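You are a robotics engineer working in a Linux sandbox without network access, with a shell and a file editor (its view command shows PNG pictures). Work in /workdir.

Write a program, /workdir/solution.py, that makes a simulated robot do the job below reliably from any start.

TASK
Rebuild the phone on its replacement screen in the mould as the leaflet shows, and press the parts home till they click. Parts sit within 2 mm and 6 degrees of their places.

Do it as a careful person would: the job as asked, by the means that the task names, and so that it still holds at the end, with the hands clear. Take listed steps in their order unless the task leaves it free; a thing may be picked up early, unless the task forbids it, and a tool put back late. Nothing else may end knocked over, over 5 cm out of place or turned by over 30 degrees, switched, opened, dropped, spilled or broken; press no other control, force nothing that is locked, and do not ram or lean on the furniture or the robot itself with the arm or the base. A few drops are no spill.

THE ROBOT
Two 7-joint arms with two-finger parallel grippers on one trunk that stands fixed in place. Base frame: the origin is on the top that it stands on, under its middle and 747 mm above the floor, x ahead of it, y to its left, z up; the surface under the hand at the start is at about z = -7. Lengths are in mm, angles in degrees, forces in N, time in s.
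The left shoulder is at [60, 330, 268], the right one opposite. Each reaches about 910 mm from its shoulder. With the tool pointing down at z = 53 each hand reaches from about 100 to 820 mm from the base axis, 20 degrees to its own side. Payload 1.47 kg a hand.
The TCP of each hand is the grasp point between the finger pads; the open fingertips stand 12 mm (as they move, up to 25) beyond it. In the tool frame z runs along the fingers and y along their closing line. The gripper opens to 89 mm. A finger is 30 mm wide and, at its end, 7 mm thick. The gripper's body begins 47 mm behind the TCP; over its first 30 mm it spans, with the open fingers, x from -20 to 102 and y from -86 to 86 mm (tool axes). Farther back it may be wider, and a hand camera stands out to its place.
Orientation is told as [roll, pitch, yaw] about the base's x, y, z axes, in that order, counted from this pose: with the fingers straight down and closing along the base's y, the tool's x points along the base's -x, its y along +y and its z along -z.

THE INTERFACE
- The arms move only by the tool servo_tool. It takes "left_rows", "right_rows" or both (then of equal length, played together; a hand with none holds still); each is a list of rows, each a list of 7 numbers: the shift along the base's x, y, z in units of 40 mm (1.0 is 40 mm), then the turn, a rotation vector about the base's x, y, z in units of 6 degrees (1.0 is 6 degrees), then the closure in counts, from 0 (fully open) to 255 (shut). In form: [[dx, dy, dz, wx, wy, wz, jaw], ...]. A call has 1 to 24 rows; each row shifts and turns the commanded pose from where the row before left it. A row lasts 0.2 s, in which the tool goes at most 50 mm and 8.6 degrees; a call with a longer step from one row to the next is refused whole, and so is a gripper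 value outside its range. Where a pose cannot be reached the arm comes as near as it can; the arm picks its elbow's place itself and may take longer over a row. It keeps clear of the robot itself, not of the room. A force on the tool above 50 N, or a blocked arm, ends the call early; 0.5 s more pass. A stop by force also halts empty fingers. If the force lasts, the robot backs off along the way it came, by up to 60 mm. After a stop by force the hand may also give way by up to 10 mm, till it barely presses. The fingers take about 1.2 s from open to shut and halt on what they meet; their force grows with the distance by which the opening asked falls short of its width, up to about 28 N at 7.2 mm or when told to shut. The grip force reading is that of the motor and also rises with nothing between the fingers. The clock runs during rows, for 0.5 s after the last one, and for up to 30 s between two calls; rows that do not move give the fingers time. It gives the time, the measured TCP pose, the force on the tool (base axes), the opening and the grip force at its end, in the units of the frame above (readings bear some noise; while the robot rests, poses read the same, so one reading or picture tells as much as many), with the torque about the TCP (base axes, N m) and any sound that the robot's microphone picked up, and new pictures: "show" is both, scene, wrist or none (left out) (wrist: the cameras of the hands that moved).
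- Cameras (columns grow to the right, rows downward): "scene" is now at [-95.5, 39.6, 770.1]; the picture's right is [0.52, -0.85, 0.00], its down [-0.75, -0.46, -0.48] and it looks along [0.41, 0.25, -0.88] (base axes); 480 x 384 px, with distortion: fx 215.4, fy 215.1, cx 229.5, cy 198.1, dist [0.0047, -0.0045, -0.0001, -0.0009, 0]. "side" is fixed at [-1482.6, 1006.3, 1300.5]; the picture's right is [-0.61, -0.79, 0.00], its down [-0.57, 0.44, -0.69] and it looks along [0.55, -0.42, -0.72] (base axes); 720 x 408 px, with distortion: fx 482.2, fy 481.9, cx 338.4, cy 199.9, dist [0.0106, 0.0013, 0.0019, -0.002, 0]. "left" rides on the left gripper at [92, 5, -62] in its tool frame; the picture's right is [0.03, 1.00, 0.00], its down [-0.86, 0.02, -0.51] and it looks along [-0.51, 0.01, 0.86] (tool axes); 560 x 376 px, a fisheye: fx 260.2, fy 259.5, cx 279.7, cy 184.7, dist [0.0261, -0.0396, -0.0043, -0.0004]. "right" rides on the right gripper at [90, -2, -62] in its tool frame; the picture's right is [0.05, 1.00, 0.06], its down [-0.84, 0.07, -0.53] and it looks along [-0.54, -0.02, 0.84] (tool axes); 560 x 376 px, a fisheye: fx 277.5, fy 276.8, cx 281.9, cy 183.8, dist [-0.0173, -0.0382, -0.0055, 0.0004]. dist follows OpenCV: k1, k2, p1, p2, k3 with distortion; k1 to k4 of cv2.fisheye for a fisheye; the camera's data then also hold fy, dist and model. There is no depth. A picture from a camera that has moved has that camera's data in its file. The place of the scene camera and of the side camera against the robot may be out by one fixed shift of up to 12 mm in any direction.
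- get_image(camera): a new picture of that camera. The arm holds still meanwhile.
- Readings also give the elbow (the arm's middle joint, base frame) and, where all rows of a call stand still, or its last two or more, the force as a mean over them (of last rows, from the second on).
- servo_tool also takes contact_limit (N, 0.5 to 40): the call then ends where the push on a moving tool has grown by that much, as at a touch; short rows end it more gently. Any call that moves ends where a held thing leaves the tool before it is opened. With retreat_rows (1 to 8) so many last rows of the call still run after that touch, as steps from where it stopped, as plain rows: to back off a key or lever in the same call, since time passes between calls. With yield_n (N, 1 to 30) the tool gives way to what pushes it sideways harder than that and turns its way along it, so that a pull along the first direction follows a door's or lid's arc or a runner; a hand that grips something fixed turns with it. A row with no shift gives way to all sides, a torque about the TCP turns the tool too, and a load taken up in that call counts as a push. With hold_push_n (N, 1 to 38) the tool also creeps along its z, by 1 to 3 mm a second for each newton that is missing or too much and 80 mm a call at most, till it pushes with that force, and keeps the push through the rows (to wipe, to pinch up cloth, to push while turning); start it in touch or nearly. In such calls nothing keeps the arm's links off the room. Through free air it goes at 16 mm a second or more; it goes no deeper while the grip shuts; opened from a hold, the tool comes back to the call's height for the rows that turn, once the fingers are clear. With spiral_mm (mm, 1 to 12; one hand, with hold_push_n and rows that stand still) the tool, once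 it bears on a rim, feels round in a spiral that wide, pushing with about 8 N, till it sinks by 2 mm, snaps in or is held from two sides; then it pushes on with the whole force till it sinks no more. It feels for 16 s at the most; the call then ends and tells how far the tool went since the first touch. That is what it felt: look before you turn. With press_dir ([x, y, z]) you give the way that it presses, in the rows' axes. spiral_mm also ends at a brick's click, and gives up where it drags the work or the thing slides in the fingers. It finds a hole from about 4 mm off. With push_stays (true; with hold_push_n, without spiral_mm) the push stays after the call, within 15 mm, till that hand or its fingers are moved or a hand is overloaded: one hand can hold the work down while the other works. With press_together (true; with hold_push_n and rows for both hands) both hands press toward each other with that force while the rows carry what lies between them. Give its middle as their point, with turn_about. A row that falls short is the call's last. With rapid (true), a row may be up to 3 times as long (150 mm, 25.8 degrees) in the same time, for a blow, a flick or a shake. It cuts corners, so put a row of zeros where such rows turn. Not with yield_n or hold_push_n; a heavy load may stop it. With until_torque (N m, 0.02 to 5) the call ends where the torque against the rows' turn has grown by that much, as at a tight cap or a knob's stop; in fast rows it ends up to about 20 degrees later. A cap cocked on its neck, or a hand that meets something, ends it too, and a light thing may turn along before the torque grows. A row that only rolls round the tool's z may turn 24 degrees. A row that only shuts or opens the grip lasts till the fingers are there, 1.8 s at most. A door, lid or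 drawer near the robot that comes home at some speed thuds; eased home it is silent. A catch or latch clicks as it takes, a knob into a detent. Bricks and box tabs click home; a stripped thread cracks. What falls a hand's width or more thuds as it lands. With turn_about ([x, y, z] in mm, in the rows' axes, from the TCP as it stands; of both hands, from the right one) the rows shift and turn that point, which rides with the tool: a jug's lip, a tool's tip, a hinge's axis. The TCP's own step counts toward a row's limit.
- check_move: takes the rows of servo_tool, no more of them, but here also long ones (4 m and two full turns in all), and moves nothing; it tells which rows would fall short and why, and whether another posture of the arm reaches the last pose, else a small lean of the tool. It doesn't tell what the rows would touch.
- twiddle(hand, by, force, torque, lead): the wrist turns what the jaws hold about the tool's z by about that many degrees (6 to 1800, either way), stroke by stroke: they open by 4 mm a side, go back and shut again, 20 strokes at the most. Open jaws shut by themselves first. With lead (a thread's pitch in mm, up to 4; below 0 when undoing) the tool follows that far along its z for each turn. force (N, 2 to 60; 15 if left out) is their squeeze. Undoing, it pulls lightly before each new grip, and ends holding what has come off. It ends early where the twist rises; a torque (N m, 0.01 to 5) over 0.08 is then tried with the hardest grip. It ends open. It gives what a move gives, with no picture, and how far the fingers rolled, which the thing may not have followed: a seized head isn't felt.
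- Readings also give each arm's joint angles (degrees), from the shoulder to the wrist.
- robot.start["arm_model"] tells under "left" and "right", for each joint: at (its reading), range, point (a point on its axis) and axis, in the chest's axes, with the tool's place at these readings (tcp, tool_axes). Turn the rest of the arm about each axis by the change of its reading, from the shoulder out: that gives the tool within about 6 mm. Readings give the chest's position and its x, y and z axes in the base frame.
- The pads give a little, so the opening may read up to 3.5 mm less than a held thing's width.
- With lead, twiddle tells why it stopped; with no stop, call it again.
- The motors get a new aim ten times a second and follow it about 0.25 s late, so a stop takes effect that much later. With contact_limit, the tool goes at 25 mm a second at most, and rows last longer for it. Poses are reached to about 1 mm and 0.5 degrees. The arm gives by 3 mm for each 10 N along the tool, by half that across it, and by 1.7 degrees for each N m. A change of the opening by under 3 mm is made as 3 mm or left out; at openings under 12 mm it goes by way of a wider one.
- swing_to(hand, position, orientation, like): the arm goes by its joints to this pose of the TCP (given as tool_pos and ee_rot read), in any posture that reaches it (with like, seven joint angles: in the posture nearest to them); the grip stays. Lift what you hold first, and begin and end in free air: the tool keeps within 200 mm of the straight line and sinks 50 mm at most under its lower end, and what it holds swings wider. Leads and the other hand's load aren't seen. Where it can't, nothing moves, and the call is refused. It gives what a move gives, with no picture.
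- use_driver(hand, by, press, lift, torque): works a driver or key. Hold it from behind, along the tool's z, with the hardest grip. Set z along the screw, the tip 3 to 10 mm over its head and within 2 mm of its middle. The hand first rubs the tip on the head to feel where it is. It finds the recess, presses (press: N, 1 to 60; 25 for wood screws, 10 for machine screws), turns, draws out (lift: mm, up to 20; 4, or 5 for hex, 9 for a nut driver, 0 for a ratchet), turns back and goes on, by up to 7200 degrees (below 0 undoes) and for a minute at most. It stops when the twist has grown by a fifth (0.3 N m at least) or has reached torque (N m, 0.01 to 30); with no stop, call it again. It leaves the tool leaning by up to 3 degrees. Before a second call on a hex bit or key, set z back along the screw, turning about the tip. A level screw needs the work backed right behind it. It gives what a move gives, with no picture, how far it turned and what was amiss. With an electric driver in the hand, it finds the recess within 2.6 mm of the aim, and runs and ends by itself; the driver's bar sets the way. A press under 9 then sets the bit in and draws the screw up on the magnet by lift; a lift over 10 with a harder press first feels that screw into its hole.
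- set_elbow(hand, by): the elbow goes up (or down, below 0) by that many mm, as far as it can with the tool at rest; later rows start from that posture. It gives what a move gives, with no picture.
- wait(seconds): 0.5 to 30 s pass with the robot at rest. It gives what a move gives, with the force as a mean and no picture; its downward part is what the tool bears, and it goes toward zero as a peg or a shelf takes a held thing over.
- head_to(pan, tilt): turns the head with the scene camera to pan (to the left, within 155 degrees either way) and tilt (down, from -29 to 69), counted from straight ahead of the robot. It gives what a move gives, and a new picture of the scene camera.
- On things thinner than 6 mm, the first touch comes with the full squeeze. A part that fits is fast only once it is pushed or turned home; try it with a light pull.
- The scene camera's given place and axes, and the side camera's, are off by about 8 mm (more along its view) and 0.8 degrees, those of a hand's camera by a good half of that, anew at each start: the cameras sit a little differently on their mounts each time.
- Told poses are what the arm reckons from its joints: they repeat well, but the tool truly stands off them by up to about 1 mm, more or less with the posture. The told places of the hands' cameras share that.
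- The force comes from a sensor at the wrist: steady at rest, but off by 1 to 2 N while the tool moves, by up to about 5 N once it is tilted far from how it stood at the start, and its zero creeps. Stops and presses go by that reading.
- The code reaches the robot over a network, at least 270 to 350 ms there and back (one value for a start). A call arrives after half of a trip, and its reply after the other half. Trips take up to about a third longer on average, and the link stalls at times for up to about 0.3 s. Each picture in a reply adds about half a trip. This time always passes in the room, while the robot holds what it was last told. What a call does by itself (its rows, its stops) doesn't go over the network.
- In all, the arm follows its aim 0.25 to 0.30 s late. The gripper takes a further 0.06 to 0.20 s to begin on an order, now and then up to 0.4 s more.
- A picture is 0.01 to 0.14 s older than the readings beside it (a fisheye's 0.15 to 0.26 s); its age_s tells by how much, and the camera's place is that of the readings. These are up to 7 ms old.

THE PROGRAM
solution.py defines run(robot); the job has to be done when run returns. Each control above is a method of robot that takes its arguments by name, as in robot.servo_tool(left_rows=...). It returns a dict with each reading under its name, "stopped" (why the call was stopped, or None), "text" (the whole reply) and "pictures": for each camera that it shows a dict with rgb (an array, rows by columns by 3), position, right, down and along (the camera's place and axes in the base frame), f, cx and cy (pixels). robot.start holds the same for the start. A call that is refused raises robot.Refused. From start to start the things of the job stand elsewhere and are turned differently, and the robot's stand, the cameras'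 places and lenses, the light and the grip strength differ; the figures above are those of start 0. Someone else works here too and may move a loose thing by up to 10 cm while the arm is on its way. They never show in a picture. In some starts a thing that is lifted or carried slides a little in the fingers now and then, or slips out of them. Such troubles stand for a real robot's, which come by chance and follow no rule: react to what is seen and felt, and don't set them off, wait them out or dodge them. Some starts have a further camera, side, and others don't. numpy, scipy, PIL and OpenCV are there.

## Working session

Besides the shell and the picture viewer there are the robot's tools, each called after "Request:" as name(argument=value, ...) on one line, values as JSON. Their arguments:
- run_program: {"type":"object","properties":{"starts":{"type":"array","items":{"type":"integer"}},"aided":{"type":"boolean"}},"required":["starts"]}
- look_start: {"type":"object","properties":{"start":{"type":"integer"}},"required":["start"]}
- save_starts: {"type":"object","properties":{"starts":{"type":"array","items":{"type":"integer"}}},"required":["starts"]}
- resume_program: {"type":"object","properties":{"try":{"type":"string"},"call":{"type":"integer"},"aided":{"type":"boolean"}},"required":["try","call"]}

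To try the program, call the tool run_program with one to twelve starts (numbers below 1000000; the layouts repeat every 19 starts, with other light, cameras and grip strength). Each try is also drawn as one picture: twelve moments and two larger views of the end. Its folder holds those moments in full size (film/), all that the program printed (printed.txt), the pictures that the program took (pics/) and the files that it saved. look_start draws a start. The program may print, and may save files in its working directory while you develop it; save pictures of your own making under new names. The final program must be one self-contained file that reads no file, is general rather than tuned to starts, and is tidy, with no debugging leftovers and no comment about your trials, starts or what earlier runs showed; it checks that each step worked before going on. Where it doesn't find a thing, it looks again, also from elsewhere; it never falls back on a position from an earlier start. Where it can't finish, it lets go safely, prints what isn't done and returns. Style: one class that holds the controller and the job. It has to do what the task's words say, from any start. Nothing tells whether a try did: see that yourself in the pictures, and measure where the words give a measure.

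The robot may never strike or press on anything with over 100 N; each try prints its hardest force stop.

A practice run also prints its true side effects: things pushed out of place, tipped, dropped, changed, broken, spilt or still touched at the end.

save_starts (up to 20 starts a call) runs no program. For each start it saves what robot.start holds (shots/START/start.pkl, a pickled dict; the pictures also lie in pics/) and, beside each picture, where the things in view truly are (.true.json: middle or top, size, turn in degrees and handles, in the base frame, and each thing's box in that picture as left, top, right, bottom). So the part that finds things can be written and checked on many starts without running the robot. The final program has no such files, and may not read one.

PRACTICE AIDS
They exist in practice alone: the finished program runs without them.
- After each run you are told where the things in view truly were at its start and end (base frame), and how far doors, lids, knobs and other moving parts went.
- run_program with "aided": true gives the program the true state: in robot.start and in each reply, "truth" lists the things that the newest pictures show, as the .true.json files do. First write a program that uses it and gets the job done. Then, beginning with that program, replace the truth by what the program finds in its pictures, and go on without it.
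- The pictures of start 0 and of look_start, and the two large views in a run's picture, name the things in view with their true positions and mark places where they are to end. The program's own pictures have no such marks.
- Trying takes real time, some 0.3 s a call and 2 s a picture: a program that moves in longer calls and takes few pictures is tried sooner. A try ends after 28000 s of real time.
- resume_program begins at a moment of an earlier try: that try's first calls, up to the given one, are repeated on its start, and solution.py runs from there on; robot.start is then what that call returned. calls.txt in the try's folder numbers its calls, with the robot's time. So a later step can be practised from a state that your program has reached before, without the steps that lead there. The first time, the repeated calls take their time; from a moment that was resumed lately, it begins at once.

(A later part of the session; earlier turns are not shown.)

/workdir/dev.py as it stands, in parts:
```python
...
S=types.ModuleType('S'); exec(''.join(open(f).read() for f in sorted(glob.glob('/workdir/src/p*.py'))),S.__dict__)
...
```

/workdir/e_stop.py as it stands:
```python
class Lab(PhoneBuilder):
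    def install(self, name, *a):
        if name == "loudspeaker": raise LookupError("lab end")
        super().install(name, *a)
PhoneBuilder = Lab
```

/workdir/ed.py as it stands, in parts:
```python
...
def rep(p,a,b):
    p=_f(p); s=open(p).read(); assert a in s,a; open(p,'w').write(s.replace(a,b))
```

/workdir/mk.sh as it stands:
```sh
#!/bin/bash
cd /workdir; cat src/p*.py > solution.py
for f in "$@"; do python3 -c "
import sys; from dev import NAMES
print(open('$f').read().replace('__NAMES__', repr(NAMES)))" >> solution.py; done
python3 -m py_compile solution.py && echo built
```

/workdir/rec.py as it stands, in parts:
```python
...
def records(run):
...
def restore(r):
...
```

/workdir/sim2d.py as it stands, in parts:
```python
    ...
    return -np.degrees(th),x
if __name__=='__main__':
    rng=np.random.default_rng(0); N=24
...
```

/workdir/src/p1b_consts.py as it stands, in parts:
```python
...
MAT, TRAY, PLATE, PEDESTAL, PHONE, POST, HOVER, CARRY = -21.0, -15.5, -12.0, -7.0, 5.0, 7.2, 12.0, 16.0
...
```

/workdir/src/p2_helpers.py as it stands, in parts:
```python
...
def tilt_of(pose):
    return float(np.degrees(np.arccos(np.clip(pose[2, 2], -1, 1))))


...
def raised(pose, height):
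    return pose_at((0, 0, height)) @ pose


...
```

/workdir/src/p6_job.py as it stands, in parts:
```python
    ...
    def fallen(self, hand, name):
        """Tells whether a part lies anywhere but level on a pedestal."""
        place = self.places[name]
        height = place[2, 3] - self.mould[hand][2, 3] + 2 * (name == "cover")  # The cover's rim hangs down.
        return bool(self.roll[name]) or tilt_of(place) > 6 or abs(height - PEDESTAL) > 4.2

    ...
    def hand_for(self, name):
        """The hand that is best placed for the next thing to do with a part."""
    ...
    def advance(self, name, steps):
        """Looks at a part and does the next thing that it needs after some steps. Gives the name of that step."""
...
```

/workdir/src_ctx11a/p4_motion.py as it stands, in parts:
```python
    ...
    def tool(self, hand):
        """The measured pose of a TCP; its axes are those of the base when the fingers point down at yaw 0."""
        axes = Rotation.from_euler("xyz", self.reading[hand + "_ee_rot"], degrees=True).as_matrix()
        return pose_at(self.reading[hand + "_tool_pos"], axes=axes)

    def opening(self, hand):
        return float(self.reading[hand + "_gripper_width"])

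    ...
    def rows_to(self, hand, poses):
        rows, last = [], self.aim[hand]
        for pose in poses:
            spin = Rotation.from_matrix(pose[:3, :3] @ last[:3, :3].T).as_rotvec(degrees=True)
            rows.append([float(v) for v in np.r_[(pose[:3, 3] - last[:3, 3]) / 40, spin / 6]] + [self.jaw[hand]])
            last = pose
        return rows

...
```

Request:
run_program(starts=[2003,2022,2041,2060,2079,1034,2006,2025,1030,1031], aided=true)

```text
start 2003: the program crashed; ended at 475 s after 143 calls; force stops 0; side effects: none; picture: runs/054_start2003/film.png
truly, at the start (base frame, mm): replacement screen middle [223.0, 601.0, 16.0], turned -1.0 degrees; small earpiece middle [144.0, 4.0, 16.0], turned 74.0 degrees; coin motor middle [144.0, -55.0, 16.0], turned 76.0 degrees; middle frame middle [220.0, 517.0, 17.0], turned -23.0 degrees; green main board middle [236.0, 28.0, 15.0], turned -103.0 degrees; square camera middle [239.0, -63.0, 17.0], turned -77.0 degrees; blue socket board middle [143.0, 126.0, 15.0], turned -74.0 degrees; black loudspeaker middle [144.0, 62.0, 16.0], turned 81.0 degrees; flat battery middle [241.0, 113.0, 16.0], turned 114.0 degrees; steel shield middle [239.0, -16.0, 15.0], turned 100.0 degrees; blue rear cover middle [231.0, 686.0, 14.0], turned 179.0 degrees; leaflet middle [464.0, 172.0, 142.0], turned -100.0 degrees; shell rest middle [227.0, 603.0, 7.0], turned -93.0 degrees; component rest middle [190.0, 37.0, 7.0], turned -89.0 degrees
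truly, at the end (base frame, mm): replacement screen middle [197.0, 283.0, 21.0], turned -91.0 degrees; small earpiece middle [144.0, 4.0, 16.0], turned 74.0 degrees; middle frame middle [197.0, 283.0, 24.0], turned -92.0 degrees; green main board middle [236.0, 28.0, 15.0], turned -103.0 degrees; blue socket board middle [143.0, 126.0, 15.0], turned -74.0 degrees; black loudspeaker middle [144.0, 62.0, 16.0], turned 81.0 degrees; flat battery middle [241.0, 113.0, 16.0], turned 114.0 degrees; steel shield middle [239.0, -16.0, 15.0], turned 100.0 degrees; blue rear cover middle [231.0, 686.0, 14.0], turned 179.0 degrees; component rest middle [190.0, 37.0, 7.0], turned -89.0 degrees; leaflet middle [464.0, 172.0, 142.0], turned -100.0 degrees; shell rest middle [227.0, 603.0, 7.0], turned -93.0 degrees
Traceback (most recent call last):
  File "solution.py", line 1827, in run
    PhoneBuilder(robot).build()
    ~~~~~~~~~~~~~~~~~~~~~~~~~^^
  File "solution.py", line 1811, in build
    self.install(name)
    ~~~~~~~~~~~~^^^^^^
  File "solution.py", line 1831, in install
    super().install(name, *a)
    ~~~~~~~~~~~~~~~^^^^^^^^^^
  File "solution.py", line 1785, in install
    steps.append(self.advance(name, steps))
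                 ~~~~~~~~~~~~^^^^^^^^^^^^^
  File "solution.py", line 1753, in advance
    hand = self.hand_for(name)
  File "solution.py", line 1728, in hand_for
    return min(HANDS, key=cost)
  File "solution.py", line 1726, in cost
    effort = min((way.cost for way in self.ways(hand, name)), default=np.inf)
                                      ~~~~~~~~~^^^^^^^^^^^^
  File "solution.py", line 1383, in ways
    styles = [(shift, False) for shift in shifts] + [(0, True)] * self.lies_thin(hand, name)
                                                    ~~~~~~~~~~~~^~~~~~~~~~~~~~~~~~~~~~~~~~~~
TypeError: can't multiply sequence by non-int of type 'numpy.bool'

start 2022: the program crashed; ended at 425 s after 119 calls; force stops 0; side effects: none; picture: runs/054_start2022/film.png
truly, at the start (base frame, mm): replacement screen middle [223.0, 601.0, 16.0], turned -1.0 degrees; small earpiece middle [144.0, 4.0, 16.0], turned 74.0 degrees; coin motor middle [144.0, -55.0, 16.0], turned 76.0 degrees; middle frame middle [220.0, 517.0, 17.0], turned -23.0 degrees; green main board middle [236.0, 28.0, 15.0], turned -103.0 degrees; square camera middle [239.0, -63.0, 17.0], turned -77.0 degrees; blue socket board middle [143.0, 126.0, 15.0], turned -74.0 degrees; black loudspeaker middle [144.0, 62.0, 16.0], turned 81.0 degrees; flat battery middle [241.0, 113.0, 16.0], turned 114.0 degrees; steel shield middle [239.0, -16.0, 15.0], turned 100.0 degrees; blue rear cover middle [231.0, 686.0, 14.0], turned 179.0 degrees; leaflet middle [464.0, 172.0, 142.0], turned -100.0 degrees; component rest middle [190.0, 37.0, 7.0], turned -89.0 degrees; shell rest middle [227.0, 603.0, 7.0], turned -93.0 degrees
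truly, at the end (base frame, mm): replacement screen middle [197.0, 283.0, 21.0], turned -92.0 degrees; middle frame middle [197.0, 283.0, 24.0], turned -92.0 degrees; green main board middle [236.0, 28.0, 15.0], turned -103.0 degrees; square camera middle [239.0, -63.0, 17.0], turned -77.0 degrees; blue socket board middle [143.0, 126.0, 15.0], turned -74.0 degrees; black loudspeaker middle [144.0, 62.0, 16.0], turned 81.0 degrees; flat battery middle [241.0, 113.0, 16.0], turned 114.0 degrees; steel shield middle [239.0, -16.0, 15.0], turned 100.0 degrees; blue rear cover middle [231.0, 686.0, 14.0], turned 179.0 degrees; component rest middle [190.0, 37.0, 7.0], turned -89.0 degrees; leaflet middle [464.0, 172.0, 142.0], turned -100.0 degrees; shell rest middle [227.0, 603.0, 7.0], turned -93.0 degrees
Traceback (most recent call last):
  File "solution.py", line 1827, in run
    PhoneBuilder(robot).build()
    ~~~~~~~~~~~~~~~~~~~~~~~~~^^
  File "solution.py", line 1811, in build
    self.install(name)
    ~~~~~~~~~~~~^^^^^^
  File "solution.py", line 1831, in install
    super().install(name, *a)
    ~~~~~~~~~~~~~~~^^^^^^^^^^
  File "solution.py", line 1785, in install
    steps.append(self.advance(name, steps))
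                 ~~~~~~~~~~~~^^^^^^^^^^^^^
  File "solution.py", line 1753, in advance
    hand = self.hand_for(name)
  File "solution.py", line 1728, in hand_for
    return min(HANDS, key=cost)
  File "solution.py", line 1726, in cost
    effort = min((way.cost for way in self.ways(hand, name)), default=np.inf)
                                      ~~~~~~~~~^^^^^^^^^^^^
  File "solution.py", line 1383, in ways
    styles = [(shift, False) for shift in shifts] + [(0, True)] * self.lies_thin(hand, name)
                                                    ~~~~~~~~~~~~^~~~~~~~~~~~~~~~~~~~~~~~~~~~
TypeError: can't multiply sequence by non-int of type 'numpy.bool'

start 2041: the program crashed; ended at 472 s after 139 calls; force stops 0; side effects: none; picture: runs/054_start2041/film.png
truly, at the start (base frame, mm): replacement screen middle [223.0, 601.0, 16.0], turned -1.0 degrees; small earpiece middle [144.0, 4.0, 16.0], turned 74.0 degrees; coin motor middle [144.0, -55.0, 16.0], turned 76.0 degrees; middle frame middle [220.0, 517.0, 17.0], turned -23.0 degrees; green main board middle [236.0, 28.0, 15.0], turned -103.0 degrees; square camera middle [239.0, -63.0, 17.0], turned -77.0 degrees; blue socket board middle [143.0, 126.0, 15.0], turned -74.0 degrees; black loudspeaker middle [144.0, 62.0, 16.0], turned 81.0 degrees; flat battery middle [241.0, 113.0, 16.0], turned 114.0 degrees; steel shield middle [239.0, -16.0, 15.0], turned 100.0 degrees; blue rear cover middle [231.0, 686.0, 14.0], turned 179.0 degrees; leaflet middle [464.0, 172.0, 142.0], turned -100.0 degrees; shell rest middle [227.0, 603.0, 7.0], turned -93.0 degrees; component rest middle [190.0, 37.0, 7.0], turned -89.0 degrees
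truly, at the end (base frame, mm): replacement screen middle [197.0, 283.0, 21.0], turned -92.0 degrees; small earpiece middle [144.0, 4.0, 16.0], turned 74.0 degrees; middle frame middle [197.0, 283.0, 24.0], turned -92.0 degrees; green main board middle [236.0, 28.0, 15.0], turned -103.0 degrees; blue socket board middle [143.0, 126.0, 15.0], turned -74.0 degrees; black loudspeaker middle [144.0, 62.0, 16.0], turned 81.0 degrees; flat battery middle [241.0, 113.0, 16.0], turned 114.0 degrees; steel shield middle [239.0, -16.0, 15.0], turned 100.0 degrees; blue rear cover middle [231.0, 686.0, 14.0], turned 179.0 degrees; component rest middle [190.0, 37.0, 7.0], turned -89.0 degrees; leaflet middle [464.0, 172.0, 142.0], turned -100.0 degrees; shell rest middle [227.0, 603.0, 7.0], turned -93.0 degrees
Traceback (most recent call last):
  File "solution.py", line 1827, in run
    PhoneBuilder(robot).build()
    ~~~~~~~~~~~~~~~~~~~~~~~~~^^
  File "solution.py", line 1811, in build
    self.install(name)
    ~~~~~~~~~~~~^^^^^^
  File "solution.py", line 1831, in install
    super().install(name, *a)
    ~~~~~~~~~~~~~~~^^^^^^^^^^
  File "solution.py", line 1785, in install
    steps.append(self.advance(name, steps))
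                 ~~~~~~~~~~~~^^^^^^^^^^^^^
  File "solution.py", line 1753, in advance
    hand = self.hand_for(name)
  File "solution.py", line 1728, in hand_for
    return min(HANDS, key=cost)
  File "solution.py", line 1726, in cost
    effort = min((way.cost for way in self.ways(hand, name)), default=np.inf)
                                      ~~~~~~~~~^^^^^^^^^^^^
  File "solution.py", line 1383, in ways
    styles = [(shift, False) for shift in shifts] + [(0, True)] * self.lies_thin(hand, name)
                                                    ~~~~~~~~~~~~^~~~~~~~~~~~~~~~~~~~~~~~~~~~
TypeError: can't multiply sequence by non-int of type 'numpy.bool'

start 2060: the program crashed; ended at 449 s after 128 calls; force stops 0; side effects: none; picture: runs/054_start2060/film.png
truly, at the start (base frame, mm): replacement screen middle [223.0, 601.0, 16.0], turned -1.0 degrees; small earpiece middle [144.0, 4.0, 16.0], turned 74.0 degrees; coin motor middle [144.0, -55.0, 16.0], turned 76.0 degrees; middle frame middle [220.0, 517.0, 17.0], turned -23.0 degrees; green main board middle [236.0, 28.0, 15.0], turned -103.0 degrees; square camera middle [239.0, -63.0, 17.0], turned -77.0 degrees; blue socket board middle [143.0, 126.0, 15.0], turned -74.0 degrees; black loudspeaker middle [144.0, 62.0, 16.0], turned 81.0 degrees; flat battery middle [241.0, 113.0, 16.0], turned 114.0 degrees; steel shield middle [239.0, -16.0, 15.0], turned 100.0 degrees; blue rear cover middle [231.0, 686.0, 14.0], turned 179.0 degrees; leaflet middle [464.0, 172.0, 142.0], turned -100.0 degrees; shell rest middle [227.0, 603.0, 7.0], turned -93.0 degrees; component rest middle [190.0, 37.0, 7.0], turned -89.0 degrees
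truly, at the end (base frame, mm): replacement screen middle [197.0, 283.0, 21.0], turned -92.0 degrees; middle frame middle [197.0, 283.0, 24.0], turned -92.0 degrees; green main board middle [236.0, 28.0, 15.0], turned -103.0 degrees; square camera middle [239.0, -63.0, 17.0], turned -77.0 degrees; blue socket board middle [143.0, 126.0, 15.0], turned -74.0 degrees; black loudspeaker middle [144.0, 62.0, 16.0], turned 81.0 degrees; flat battery middle [241.0, 113.0, 16.0], turned 114.0 degrees; steel shield middle [239.0, -16.0, 15.0], turned 100.0 degrees; blue rear cover middle [231.0, 686.0, 14.0], turned 179.0 degrees; component rest middle [190.0, 37.0, 7.0], turned -89.0 degrees; leaflet middle [464.0, 172.0, 142.0], turned -100.0 degrees; shell rest middle [227.0, 603.0, 7.0], turned -93.0 degrees
Traceback (most recent call last):
  File "solution.py", line 1827, in run
    PhoneBuilder(robot).build()
    ~~~~~~~~~~~~~~~~~~~~~~~~~^^
  File "solution.py", line 1811, in build
    self.install(name)
    ~~~~~~~~~~~~^^^^^^
  File "solution.py", line 1831, in install
    super().install(name, *a)
    ~~~~~~~~~~~~~~~^^^^^^^^^^
  File "solution.py", line 1785, in install
    steps.append(self.advance(name, steps))
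                 ~~~~~~~~~~~~^^^^^^^^^^^^^
  File "solution.py", line 1753, in advance
    hand = self.hand_for(name)
  File "solution.py", line 1728, in hand_for
    return min(HANDS, key=cost)
  File "solution.py", line 1726, in cost
    effort = min((way.cost for way in self.ways(hand, name)), default=np.inf)
                                      ~~~~~~~~~^^^^^^^^^^^^
  File "solution.py", line 1383, in ways
    styles = [(shift, False) for shift in shifts] + [(0, True)] * self.lies_thin(hand, name)
                                                    ~~~~~~~~~~~~^~~~~~~~~~~~~~~~~~~~~~~~~~~~
TypeError: can't multiply sequence by non-int of type 'numpy.bool'

start 2079: the program crashed; ended at 489 s after 143 calls; force stops 0; side effects: none; picture: runs/054_start2079/film.png
truly, at the start (base frame, mm): replacement screen middle [223.0, 601.0, 16.0], turned -1.0 degrees; middle frame middle [220.0, 517.0, 17.0], turned -23.0 degrees; green main board middle [236.0, 28.0, 15.0], turned -103.0 degrees; square camera middle [239.0, -63.0, 17.0], turned -77.0 degrees; blue socket board middle [143.0, 126.0, 15.0], turned -74.0 degrees; black loudspeaker middle [144.0, 62.0, 16.0], turned 81.0 degrees; flat battery middle [241.0, 113.0, 16.0], turned 114.0 degrees; steel shield middle [239.0, -16.0, 15.0], turned 100.0 degrees; blue rear cover middle [231.0, 686.0, 14.0], turned 179.0 degrees; leaflet middle [464.0, 172.0, 142.0], turned -100.0 degrees; component rest middle [190.0, 37.0, 7.0], turned -89.0 degrees; shell rest middle [227.0, 603.0, 7.0], turned -93.0 degrees
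truly, at the end (base frame, mm): replacement screen middle [197.0, 283.0, 21.0], turned -92.0 degrees; middle frame middle [197.0, 283.0, 24.0], turned -92.0 degrees; green main board middle [236.0, 28.0, 15.0], turned -103.0 degrees; blue socket board middle [143.0, 126.0, 15.0], turned -74.0 degrees; black loudspeaker middle [144.0, 62.0, 16.0], turned 81.0 degrees; flat battery middle [241.0, 113.0, 16.0], turned 114.0 degrees; steel shield middle [239.0, -16.0, 15.0], turned 100.0 degrees; blue rear cover middle [231.0, 686.0, 14.0], turned 179.0 degrees; component rest middle [190.0, 37.0, 7.0], turned -89.0 degrees; leaflet middle [464.0, 172.0, 142.0], turned -100.0 degrees; shell rest middle [227.0, 603.0, 7.0], turned -93.0 degrees
Traceback (most recent call last):
  File "solution.py", line 1827, in run
    PhoneBuilder(robot).build()
    ~~~~~~~~~~~~~~~~~~~~~~~~~^^
  File "solution.py", line 1811, in build
    self.install(name)
    ~~~~~~~~~~~~^^^^^^
  File "solution.py", line 1831, in install
    super().install(name, *a)
    ~~~~~~~~~~~~~~~^^^^^^^^^^
  File "solution.py", line 1785, in install
    steps.append(self.advance(name, steps))
                 ~~~~~~~~~~~~^^^^^^^^^^^^^
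  File "solution.py", line 1753, in advance
    hand = self.hand_for(name)
  File "solution.py", line 1728, in hand_for
    return min(HANDS, key=cost)
  File "solution.py", line 1726, in cost
    effort = min((way.cost for way in self.ways(hand, name)), default=np.inf)
                                      ~~~~~~~~~^^^^^^^^^^^^
  File "solution.py", line 1383, in ways
    styles = [(shift, False) for shift in shifts] + [(0, True)] * self.lies_thin(hand, name)
                                                    ~~~~~~~~~~~~^~~~~~~~~~~~~~~~~~~~~~~~~~~~
TypeError: can't multiply sequence by non-int of type 'numpy.bool'

start 1034: the program crashed; ended at 446 s after 128 calls; force stops 0; side effects: none; picture: runs/054_start1034/film.png
truly, at the start (base frame, mm): replacement screen middle [223.0, 601.0, 16.0], turned -1.0 degrees; small earpiece middle [144.0, 4.0, 16.0], turned 74.0 degrees; coin motor middle [144.0, -55.0, 16.0], turned 76.0 degrees; middle frame middle [220.0, 517.0, 17.0], turned -23.0 degrees; green main board middle [236.0, 28.0, 15.0], turned -103.0 degrees; square camera middle [239.0, -63.0, 17.0], turned -77.0 degrees; blue socket board middle [143.0, 126.0, 15.0], turned -74.0 degrees; black loudspeaker middle [144.0, 62.0, 16.0], turned 81.0 degrees; flat battery middle [241.0, 113.0, 16.0], turned 114.0 degrees; steel shield middle [239.0, -16.0, 15.0], turned 100.0 degrees; blue rear cover middle [231.0, 686.0, 14.0], turned 179.0 degrees; leaflet middle [464.0, 172.0, 142.0], turned -100.0 degrees; component rest middle [190.0, 37.0, 7.0], turned -89.0 degrees; shell rest middle [227.0, 603.0, 7.0], turned -93.0 degrees
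truly, at the end (base frame, mm): replacement screen middle [197.0, 283.0, 21.0], turned -92.0 degrees; middle frame middle [197.0, 283.0, 24.0], turned -92.0 degrees; green main board middle [236.0, 28.0, 15.0], turned -103.0 degrees; blue socket board middle [143.0, 126.0, 15.0], turned -74.0 degrees; black loudspeaker middle [144.0, 62.0, 16.0], turned 81.0 degrees; flat battery middle [241.0, 113.0, 16.0], turned 114.0 degrees; steel shield middle [239.0, -16.0, 15.0], turned 100.0 degrees; blue rear cover middle [231.0, 686.0, 14.0], turned 179.0 degrees; leaflet middle [464.0, 172.0, 142.0], turned -100.0 degrees; component rest middle [190.0, 37.0, 7.0], turned -89.0 degrees; shell rest middle [227.0, 603.0, 7.0], turned -93.0 degrees
Traceback (most recent call last):
  File "solution.py", line 1827, in run
    PhoneBuilder(robot).build()
    ~~~~~~~~~~~~~~~~~~~~~~~~~^^
  File "solution.py", line 1811, in build
    self.install(name)
    ~~~~~~~~~~~~^^^^^^
  File "solution.py", line 1831, in install
    super().install(name, *a)
    ~~~~~~~~~~~~~~~^^^^^^^^^^
  File "solution.py", line 1785, in install
    steps.append(self.advance(name, steps))
                 ~~~~~~~~~~~~^^^^^^^^^^^^^
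  File "solution.py", line 1753, in advance
    hand = self.hand_for(name)
  File "solution.py", line 1728, in hand_for
    return min(HANDS, key=cost)
  File "solution.py", line 1726, in cost
    effort = min((way.cost for way in self.ways(hand, name)), default=np.inf)
                                      ~~~~~~~~~^^^^^^^^^^^^
  File "solution.py", line 1383, in ways
    styles = [(shift, False) for shift in shifts] + [(0, True)] * self.lies_thin(hand, name)
                                                    ~~~~~~~~~~~~^~~~~~~~~~~~~~~~~~~~~~~~~~~~
TypeError: can't multiply sequence by non-int of type 'numpy.bool'

start 2006: the program crashed; ended at 435 s after 123 calls; force stops 0; side effects: none; picture: runs/054_start2006/film.png
truly, at the start (base frame, mm): replacement screen middle [253.0, 457.0, 9.0], turned 7.0 degrees; middle frame middle [250.0, 540.0, 9.0], turned 2.0 degrees; green main board middle [225.0, 28.0, 8.0], turned -97.0 degrees; square camera middle [195.0, -68.0, 10.0], turned -106.0 degrees; blue socket board middle [161.0, 100.0, 8.0], turned 48.0 degrees; black loudspeaker middle [180.0, 157.0, 9.0], turned 94.0 degrees; flat battery middle [260.0, 117.0, 9.0], turned 65.0 degrees; steel shield middle [215.0, -17.0, 8.0], turned 59.0 degrees; blue rear cover middle [240.0, 636.0, 6.0], turned 8.0 degrees; leaflet middle [492.0, 313.0, 125.0], turned -85.0 degrees; component rest middle [190.0, 51.0, 0.0], turned -109.0 degrees; shell rest middle [247.0, 542.0, 0.0], turned -84.0 degrees
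truly, at the end (base frame, mm): replacement screen middle [231.0, 311.0, 16.0], turned -89.0 degrees; middle frame middle [231.0, 311.0, 19.0], turned -89.0 degrees; green main board middle [225.0, 28.0, 8.0], turned -97.0 degrees; square camera middle [195.0, -68.0, 10.0], turned -106.0 degrees; blue socket board middle [161.0, 100.0, 8.0], turned 48.0 degrees; black loudspeaker middle [180.0, 157.0, 9.0], turned 94.0 degrees; flat battery middle [260.0, 117.0, 9.0], turned 65.0 degrees; steel shield middle [215.0, -17.0, 8.0], turned 59.0 degrees; leaflet middle [492.0, 313.0, 125.0], turned -85.0 degrees; component rest middle [190.0, 51.0, 0.0], turned -109.0 degrees; shell rest middle [247.0, 542.0, 0.0], turned -84.0 degrees
Traceback (most recent call last):
  File "solution.py", line 1827, in run
    PhoneBuilder(robot).build()
    ~~~~~~~~~~~~~~~~~~~~~~~~~^^
  File "solution.py", line 1811, in build
    self.install(name)
    ~~~~~~~~~~~~^^^^^^
  File "solution.py", line 1831, in install
    super().install(name, *a)
    ~~~~~~~~~~~~~~~^^^^^^^^^^
  File "solution.py", line 1785, in install
    steps.append(self.advance(name, steps))
                 ~~~~~~~~~~~~^^^^^^^^^^^^^
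  File "solution.py", line 1753, in advance
    hand = self.hand_for(name)
  File "solution.py", line 1728, in hand_for
    return min(HANDS, key=cost)
  File "solution.py", line 1726, in cost
    effort = min((way.cost for way in self.ways(hand, name)), default=np.inf)
                                      ~~~~~~~~~^^^^^^^^^^^^
  File "solution.py", line 1383, in ways
    styles = [(shift, False) for shift in shifts] + [(0, True)] * self.lies_thin(hand, name)
                                                    ~~~~~~~~~~~~^~~~~~~~~~~~~~~~~~~~~~~~~~~~
TypeError: can't multiply sequence by non-int of type 'numpy.bool'

start 2025: the program crashed; ended at 442 s after 123 calls; force stops 0; side effects: none; picture: runs/054_start2025/film.png
truly, at the start (base frame, mm): replacement screen middle [253.0, 456.0, 9.0], turned 7.0 degrees; middle frame middle [250.0, 540.0, 9.0], turned 2.0 degrees; green main board middle [225.0, 28.0, 8.0], turned -97.0 degrees; square camera middle [195.0, -68.0, 10.0], turned -106.0 degrees; blue socket board middle [161.0, 99.0, 8.0], turned 48.0 degrees; black loudspeaker middle [181.0, 157.0, 9.0], turned 94.0 degrees; flat battery middle [260.0, 117.0, 9.0], turned 65.0 degrees; steel shield middle [215.0, -17.0, 8.0], turned 59.0 degrees; blue rear cover middle [241.0, 636.0, 6.0], turned 8.0 degrees; shell rest middle [247.0, 542.0, 0.0], turned -84.0 degrees; leaflet middle [493.0, 313.0, 125.0], turned -85.0 degrees; component rest middle [190.0, 51.0, 0.0], turned -109.0 degrees
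truly, at the end (base frame, mm): replacement screen middle [231.0, 311.0, 16.0], turned -89.0 degrees; middle frame middle [231.0, 311.0, 19.0], turned -89.0 degrees; green main board middle [225.0, 28.0, 8.0], turned -97.0 degrees; blue socket board middle [161.0, 99.0, 8.0], turned 48.0 degrees; black loudspeaker middle [181.0, 157.0, 9.0], turned 94.0 degrees; flat battery middle [260.0, 117.0, 9.0], turned 65.0 degrees; steel shield middle [215.0, -17.0, 8.0], turned 59.0 degrees; blue rear cover middle [241.0, 636.0, 6.0], turned 8.0 degrees; leaflet middle [493.0, 313.0, 125.0], turned -85.0 degrees; shell rest middle [247.0, 542.0, 0.0], turned -84.0 degrees; component rest middle [190.0, 51.0, 0.0], turned -109.0 degrees
Traceback (most recent call last):
  File "solution.py", line 1827, in run
    PhoneBuilder(robot).build()
    ~~~~~~~~~~~~~~~~~~~~~~~~~^^
  File "solution.py", line 1811, in build
    self.install(name)
    ~~~~~~~~~~~~^^^^^^
  File "solution.py", line 1831, in install
    super().install(name, *a)
    ~~~~~~~~~~~~~~~^^^^^^^^^^
  File "solution.py", line 1785, in install
    steps.append(self.advance(name, steps))
                 ~~~~~~~~~~~~^^^^^^^^^^^^^
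  File "solution.py", line 1753, in advance
    hand = self.hand_for(name)
  File "solution.py", line 1728, in hand_for
    return min(HANDS, key=cost)
  File "solution.py", line 1726, in cost
    effort = min((way.cost for way in self.ways(hand, name)), default=np.inf)
                                      ~~~~~~~~~^^^^^^^^^^^^
  File "solution.py", line 1383, in ways
    styles = [(shift, False) for shift in shifts] + [(0, True)] * self.lies_thin(hand, name)
                                                    ~~~~~~~~~~~~^~~~~~~~~~~~~~~~~~~~~~~~~~~~
TypeError: can't multiply sequence by non-int of type 'numpy.bool'

start 1030: the program crashed; ended at 438 s after 124 calls; force stops 1, the hardest at 50 N; side effects: none; picture: runs/054_start1030/film.png
truly, at the start (base frame, mm): replacement screen middle [232.0, 170.0, 10.0], turned -33.0 degrees; small earpiece middle [253.0, -349.0, 11.0], turned -68.0 degrees; coin motor middle [357.0, -380.0, 12.0], turned -81.0 degrees; middle frame middle [281.0, 247.0, 11.0], turned 148.0 degrees; green main board middle [321.0, -297.0, 11.0], turned -79.0 degrees; square camera middle [275.0, -398.0, 12.0], turned -78.0 degrees; blue socket board middle [226.0, -289.0, 11.0], turned -89.0 degrees; black loudspeaker middle [209.0, -240.0, 11.0], turned 90.0 degrees; flat battery middle [286.0, -211.0, 12.0], turned -72.0 degrees; steel shield middle [334.0, -332.0, 11.0], turned -68.0 degrees; blue rear cover middle [325.0, 328.0, 8.0], turned 157.0 degrees; leaflet middle [560.0, 37.0, 124.0], turned -87.0 degrees; component rest middle [280.0, -303.0, 3.0], turned -68.0 degrees; shell rest middle [278.0, 246.0, 2.0], turned -121.0 degrees; battery carton middle [550.0, 370.0, 95.0], turned -87.0 degrees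; battery carton middle [550.0, 380.0, 55.0], turned -93.0 degrees
truly, at the end (base frame, mm): replacement screen middle [251.0, -29.0, 18.0], turned -84.0 degrees; small earpiece middle [253.0, -349.0, 11.0], turned -68.0 degrees; middle frame middle [251.0, -29.0, 21.0], turned -84.0 degrees; green main board middle [321.0, -297.0, 11.0], turned -79.0 degrees; square camera middle [275.0, -398.0, 12.0], turned -78.0 degrees; blue socket board middle [226.0, -289.0, 11.0], turned -89.0 degrees; black loudspeaker middle [209.0, -240.0, 11.0], turned 90.0 degrees; flat battery middle [286.0, -211.0, 12.0], turned -72.0 degrees; steel shield middle [334.0, -332.0, 11.0], turned -68.0 degrees; blue rear cover middle [325.0, 328.0, 8.0], turned 157.0 degrees; component rest middle [280.0, -303.0, 3.0], turned -68.0 degrees; shell rest middle [278.0, 246.0, 2.0], turned -121.0 degrees; leaflet middle [560.0, 37.0, 124.0], turned -87.0 degrees
Traceback (most recent call last):
  File "solution.py", line 1827, in run
    PhoneBuilder(robot).build()
    ~~~~~~~~~~~~~~~~~~~~~~~~~^^
  File "solution.py", line 1811, in build
    self.install(name)
    ~~~~~~~~~~~~^^^^^^
  File "solution.py", line 1831, in install
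    super().install(name, *a)
    ~~~~~~~~~~~~~~~^^^^^^^^^^
  File "solution.py", line 1785, in install
    steps.append(self.advance(name, steps))
                 ~~~~~~~~~~~~^^^^^^^^^^^^^
  File "solution.py", line 1753, in advance
    hand = self.hand_for(name)
  File "solution.py", line 1728, in hand_for
    return min(HANDS, key=cost)
  File "solution.py", line 1726, in cost
    effort = min((way.cost for way in self.ways(hand, name)), default=np.inf)
                                      ~~~~~~~~~^^^^^^^^^^^^
  File "solution.py", line 1383, in ways
    styles = [(shift, False) for shift in shifts] + [(0, True)] * self.lies_thin(hand, name)
                                                    ~~~~~~~~~~~~^~~~~~~~~~~~~~~~~~~~~~~~~~~~
TypeError: can't multiply sequence by non-int of type 'numpy.bool'

start 1031: the program crashed; ended at 433 s after 122 calls; force stops 0; side effects: none; picture: runs/054_start1031/film.png
truly, at the start (base frame, mm): replacement screen middle [309.0, 432.0, 8.0], turned -177.0 degrees; small earpiece middle [162.0, -43.0, 9.0], turned -116.0 degrees; coin motor middle [138.0, -102.0, 9.0], turned -97.0 degrees; middle frame middle [318.0, 529.0, 9.0], turned 6.0 degrees; green main board middle [261.0, -50.0, 8.0], turned -112.0 degrees; square camera middle [224.0, -151.0, 10.0], turned 70.0 degrees; blue socket board middle [214.0, 83.0, 8.0], turned 59.0 degrees; black loudspeaker middle [187.0, 23.0, 9.0], turned -116.0 degrees; flat battery middle [298.0, 45.0, 9.0], turned 58.0 degrees; steel shield middle [243.0, -102.0, 8.0], turned -84.0 degrees; blue rear cover middle [315.0, 612.0, 6.0], turned -178.0 degrees; leaflet middle [623.0, 277.0, 116.0], turned -93.0 degrees; component rest middle [220.0, -26.0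, 0.0], turned -112.0 degrees
truly, at the end (base frame, mm): replacement screen middle [325.0, 266.0, 15.0], turned -93.0 degrees; middle frame middle [325.0, 266.0, 18.0], turned -93.0 degrees; green main board middle [261.0, -50.0, 8.0], turned -112.0 degrees; blue socket board middle [214.0, 83.0, 8.0], turned 59.0 degrees; black loudspeaker middle [187.0, 23.0, 9.0], turned -116.0 degrees; flat battery middle [298.0, 45.0, 9.0], turned 58.0 degrees; steel shield middle [243.0, -102.0, 8.0], turned -84.0 degrees; blue rear cover middle [315.0, 612.0, 6.0], turned -178.0 degrees; shell rest middle [315.0, 526.0, 0.0], turned -94.0 degrees; leaflet middle [623.0, 277.0, 116.0], turned -93.0 degrees; component rest middle [220.0, -26.0, 0.0], turned -112.0 degrees
Traceback (most recent call last):
  File "solution.py", line 1827, in run
    PhoneBuilder(robot).build()
    ~~~~~~~~~~~~~~~~~~~~~~~~~^^
  File "solution.py", line 1811, in build
    self.install(name)
    ~~~~~~~~~~~~^^^^^^
  File "solution.py", line 1831, in install
    super().install(name, *a)
    ~~~~~~~~~~~~~~~^^^^^^^^^^
  File "solution.py", line 1785, in install
    steps.append(self.advance(name, steps))
                 ~~~~~~~~~~~~^^^^^^^^^^^^^
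  File "solution.py", line 1753, in advance
    hand = self.hand_for(name)
  File "solution.py", line 1728, in hand_for
    return min(HANDS, key=cost)
  File "solution.py", line 1726, in cost
    effort = min((way.cost for way in self.ways(hand, name)), default=np.inf)
                                      ~~~~~~~~~^^^^^^^^^^^^
  File "solution.py", line 1383, in ways
    styles = [(shift, False) for shift in shifts] + [(0, True)] * self.lies_thin(hand, name)
                                                    ~~~~~~~~~~~~^~~~~~~~~~~~~~~~~~~~~~~~~~~~
TypeError: can't multiply sequence by non-int of type 'numpy.bool'
```

```bash
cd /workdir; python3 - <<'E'
from ed import *
s=open('src/p6_job.py').read()
if "bool(self.roll[name]) or tilt_of(place) > 6 or abs(height - PEDESTAL) > 4.2" in s:
    rep('p6',"bool(self.roll[name]) or tilt_of(place) > 6 or abs(height - PEDESTAL) > 4.2","bool(self.roll[name] or tilt_of(place) > 6 or abs(height - PEDESTAL) > 4.2)")
E
grep -n "\] \* [(a-z]\|\[:1 +\|)\[[a-z]*\]" src/*.py | grep -v "DEV$" | cut -c1-175; grep -n "def tilt_of" -A3 src/p2_helpers.py; grep -n "def unit" -A3 src/p2_helpers.py; grep -n "likeness" src/p3_vision.py | cut -c1-160; cat t6.py
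```

```text
src/p3_vision.py:31:            u = gain * x + 2 * k[2] * x * y + k[3] * (r2 + 2 * x * x)
src/p3_vision.py:32:            v = gain * y + 2 * k[3] * x * y + k[2] * (r2 + 2 * y * y)
src/p3_vision.py:33:        return np.stack([lens["f"] * u + lens["cx"], lens["fy"] * v + lens["cy"]], -1)
src/p3_vision.py:204:        alone = shares[..., mine] @ nominal[mine] + (1 - own)[..., None] * ground
src/p3_vision.py:224:        trust = 1 / (noise + 0.7 * misfit + 8 * clutter[weight > 0])[keep] / 20
src/p3_vision.py:284:        corners = model.corners[:, :2] * self.scale
src/p4_motion.py:34:        joint = SIDE[hand] * self.joints(hand)[6]
src/p4_motion.py:107:            poses.append(pose_at(row[:3] - WRIST_HEIGHT * axes[:, 2] * (1, 1, 0), axes=axes))
src/p4_motion.py:139:        like = [-SIDE[hand] * bearing, -15, 0, 140, 0, 55, SIDE[hand] * self.wrist_for(hand, pose)]
src/p4_motion.py:167:        arrived = self.play(hand, self.route(hand, goal, height) + [goal] * (4 if show else 2), show)
src/p4_motion.py:209:        return np.abs(self.joints(hand)[[2, 4]] * (1, 0.6)).max()
src/p4_motion.py:216:        for bearing in SIDE[hand] * np.arange(-60, 111, 10):
src/p4_motion.py:226:        now = SIDE[hand] * max(SIDE[hand] * self.polar(hand, self.aim[hand][:3, 3])[1], -60)
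src/p5_find.py:54:                    self.park(hand, SIDE[hand] * bearing)
src/p5_find.py:72:            sightings += [(shot.told[:3, :3], match.pose)] * (match.likeness > LIKE)
src/p5_find.py:91:        self.mount[hand][:3, 3] += shots[0].told[2, :3] * error
src/p5_find.py:167:        brinks = [self.mould[hand] @ pose_at(np.r_[np.multiply(BRINK, sides), POST + 0.5] * self.scale, 90)
src/p5_find.py:206:        return [pose, pose @ pose_at((0, 0, 0), 180)][:1 + (self.roll[name] == 90)]
src/p5_find.py:246:            guesses = [guess, guess @ pose_at(body, model.symmetry / 2) @ pose_at(-body)] + [last] * (tilt_of(last) > 6)
src/p6_job.py:37:            return (np.abs(local) < self.model(thing).corners.max(0)[:2] * self.scale + margin).all(1)
src/p6_job.py:107:        styles = [(shift, False) for shift in shifts] + [(0, True)] * self.lies_thin(hand, name)
src/p6_job.py:111:            width, least = grip[3] * self.scale, np.inf
src/p6_job.py:136:        width, fallen = grip[3] * self.scale, self.fallen(hand, name)
src/p6_job.py:179:        rear = np.argmin(lane[:, 0] * (heights > 0))
src/p6_job.py:189:        top = carry(place, np.r_[model.boxes[0].mean(0)[:2], model.corners[:, 2].max()] * self.scale)
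src/p6_job.py:362:        return pose_at(np.r_[0.3 * inward, -1] * depth) @ pose
src/p6_job.py:494:        if shift > (1.1, 0.6, 0.0)[presses] or abs(offset[5]) > 5 + 3 * (steps[-3:] == ["nudged"] * 3):
31:def tilt_of(pose):
32-    return float(np.degrees(np.arccos(np.clip(pose[2, 2], -1, 1))))
33-
34-
7:def unit(vector):
8-    return vector / np.linalg.norm(vector)
9-
10-
142:        likeness to the picture. A backdrop is a further (model, pose) that lies under it and stays put.
178:        result = SimpleNamespace(normal=np.zeros((7, 7)), pull=np.zeros(7), likeness=0.0, gain=np.ones(3),
208:        result.likeness = float(agreement((found * pattern).sum(), (found ** 2).sum(), (pattern ** 2).sum()))
272:        likeness = float(visible @ [match.likeness for match in matches] / (visible.sum() + 1e-6))
273:        credit = likeness * np.sqrt(visible.max()) - min(match.off_colour for match in matches)
274:        return SimpleNamespace(pose=pose, likeness=likeness, visible=float(visible.max()), credit=credit,
from leafs import *
MM=pickle.load(open('moulds.pkl','rb'))
for s in map(int,sys.argv[1:]):
    T=truth(s); B=fake(s); B.mould={h:MM[s].copy() for h in S.HANDS}; B.scales={h:T['middle frame']['size'][0]/120 for h in S.HANDS}
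    for h in S.HANDS: B.aim[h]=S.pose_at(B.around(h,300,0,470))
    B.places={k:S.pose_at([*T[n]['centre'][:2],MM[s][2,3]-7.2],T[n]['yaw']) for k,n in NAMES.items() if n in T}; B.stands=dict(B.places)
    o=[]; t=time.time()
    for n in S.ORDER:
        if n in B.places:
            h=B.hand_for(n); B.working=h; w=B.ways(h,n)
            if not w or any(w[0].note[k] for k in (0,4,5,7)): o.append('%s %s '%(n[:4],h[0])+('%.0f: g%d p%d r%d f%g t%d'%(w[0].cost,w[0].note[0],*w[0].note[4:]) if w else 'NONE'))
            B.places[n]=B.seat(h,n); B.fallen=lambda *a: False; h=B.hand_for(n); r=B.resting_poses(h,n,B.seat(h,n))[0]; del B.fallen
            if r.cost>1.5: o.append('[%s %s q%d c%.0f t%d]'%(n[:4],h[0],r.key[3],r.cost,S.tilt_of(r.pose)))
            del B.places[n]
        B.seated.append(n)
    print(s,'%.0fs'%(time.time()-t),' | '.join(o).replace(' p0','').replace(' r0','').replace(' g0',''))
```

```bash
cd /workdir && cat > smoke.py <<'E'
# offline run through advance() with recorded pictures and a mock arm
from rec import *
import io,contextlib
def mock(B,shots,width):
    B.reading=dict(B.robot.start); B.reading['stopped']=None; B.reading['clock']=0
    def put(h,p): B.aim[h]=p.copy(); B.reading[h+'_tool_pos']=p[:3,3].copy(); B.reading[h+'_ee_rot']=Rot.from_matrix(p[:3,:3]).as_euler('xyz',degrees=True)
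    def play(h,poses,show=None,**k):
        if not poses: return True
        rows=np.array(B.rows_to(h,poses)); assert np.isfinite(rows).all() and np.linalg.norm(rows[:,:3],axis=1).max()<1.25 and np.linalg.norm(rows[:,3:6],axis=1).max()<8.6/6
        put(h,poses[-1]); B.reading[h+'_gripper_width']=max(88.8*(1-B.jaw[h]/255),width); return True
    def feel(h,goal,stride=1.0):
        hit=stride==1.0 and not width; put(h,S.raised(goal,6*hit)); return hit
    B.play,B.feel=play,feel; B.make_room=lambda h,p: setattr(B,'working',h); B.two_views=lambda h,t: shots; B.can_go=lambda *a: True
    B.shot=lambda h: shots[0]; B.record=lambda *a,**k: None; B.hand_for=lambda n: (S.PhoneBuilder.hand_for(B,n),shots[0].camera)[1]
    put(shots[0].camera,shots[1].tool)
def case(run,name,k,width=0,carried=False,times=1,snag=False):
    R=records(run); rs=[r for r in R if r['tag']=='locate' and r['name']==name]; r=rs[k]; B,shots=restore(r)
    mock(B,shots,width); B.places={name:r['guess']}; B.stands={name:rs[0]['guess']}; B.carried={n:carried for n in S.ORDER}; B.misses[name]=[]; B.tried=[]; B.clicked=False; B.attempts=0
    B.rest_rise=float(np.clip(rs[0]['pose'][2,3]-r['mould'][2,3]-S.PEDESTAL,-1.2,2))
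    B.force=(lambda h: np.array([0,0,-3.*(B.jaw[h]==255)])) if snag else (lambda h: np.zeros(3))
    for _ in range(times):
        o=io.StringIO()
        with contextlib.redirect_stdout(o):
            try: res=B.advance(name,['none','looked'])
            except RuntimeError as e: res=str(e)
        print(run,name,k,'->',res,'|',' / '.join(' '.join(l.split())[:95] for l in o.getvalue().split('\n')[:2]))
if __name__=='__main__':
    case('053_start1034','main board',0,49.3); case('053_start1034','camera',1,carried=True); case('053_start1034','camera',3,carried=True)
    case('053_start1031','camera',1,carried=True); case('053_start1034','camera',8,carried=True)
    case('053_start1030','motor',0,9.6,snag=True); case('053_start1030','motor',2,9.6,carried=True); case('053_start1031','motor',0,9.6,times=2)
E
python3 smoke.py && python3 t6.py 0 8 && ./mk.sh e_stop.py
```

```text
053_start1034 main board 0 -> laid in | locate main board left {0: np.float64(0.87)} 2 off guess [ 0.7 -0.3 1.1 -0. 0. 1.6] z -6.36 / way left (0, 180, 0, 0, 0, 0, 13.2, 13) 8.6 risk 0.0 r 339 160
053_start1034 camera 1 -> pressed | locate camera right {0: np.float64(0.87), 90: np.float64(0.06), 180: np.float64(0.23)} 6 off gu / offset [-0.42 0.46 1.99 0. 0. 1.79] phone [-0.01 -0.12 -0.07]
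053_start1034 camera 3 -> pressed | locate camera right {0: np.float64(0.86), 90: np.float64(-0.09), 180: np.float64(0.25)} 6 off g / offset [-0.02 -0. 2.32 0. 0. -3.42] phone [ 0.01 -0.18 -0.3 ]
053_start1031 camera 1 -> nudged | locate camera right {0: np.float64(0.88), 90: np.float64(0.06), 180: np.float64(0.32)} 6 off gu / offset [-0.01 2.04 2.03 -0. 0. -0.34] phone [-0.16 0.08 0.09]
053_start1034 camera 8 -> looked | locate camera right {0: np.float64(0.56), 90: np.float64(0.15), 180: np.float64(0.44)} 6 off gu / 
053_start1030 motor 0 -> the fingers missed the motor | locate motor right {0: np.float64(0.93)} 2 off guess [ 1.2 1.2 -0.9 0. -0. -1.2] z -8.17 / way right (0, 180, 0, 0, 0, 0, 4.4, 0) 2.2 risk 0.0 r 301 388
053_start1030 motor 2 -> laid in | locate motor right 180 {0: np.float64(0.08), 90: np.float64(0.41), 180: np.float64(0.86)} 16 of / way right (0, 180, 9, 150, 0, 0, 0.0, 0) 0.7 risk 0.0 r 318 365
053_start1031 motor 0 -> looked | locate motor left {0: np.float64(0.02)} 4 off guess [ -4.3 -12.1 -10. 0. -0. -0.4] z -16.39 / 
053_start1031 motor 0 -> laid in | locate motor left 180 {0: np.float64(0.02), 90: np.float64(0.65), 180: np.float64(0.92)} 16 off / way left (0, 0, 0, 0, 0, 0, 0.0, 0) 0.7 risk 0.0 r 444 246
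0 12s moto l 4: f4.4 t1
8 25s scre l 6: f9.1 t15 | [scre l q0 c2 t18] | fram l 6: f9.1 t15 | [fram l q0 c2 t18] | main l 9: f13.5 t13 | [main l q2 c2 t17] | came r 4: f5.8 t6 | earp r 6: p3 f4.3 t11 | [earp r q0 c2 t13] | sock l 8: f11.9 t14 | [sock l q2 c2 t18] | moto l 7: p-3 f7.2 t22 | [moto l q2 c3 t24] | loud l 6: f8.5 t14 | [loud l q2 c2 t18] | batt l 6: f9.2 t15 | [batt l q0 c2 t18] | shie l 6: p3 f5.7 t14 | [shie l q2 c2 t17] | cove l 6: f9.1 t15 | [cove l q0 c2 t18]
built
```

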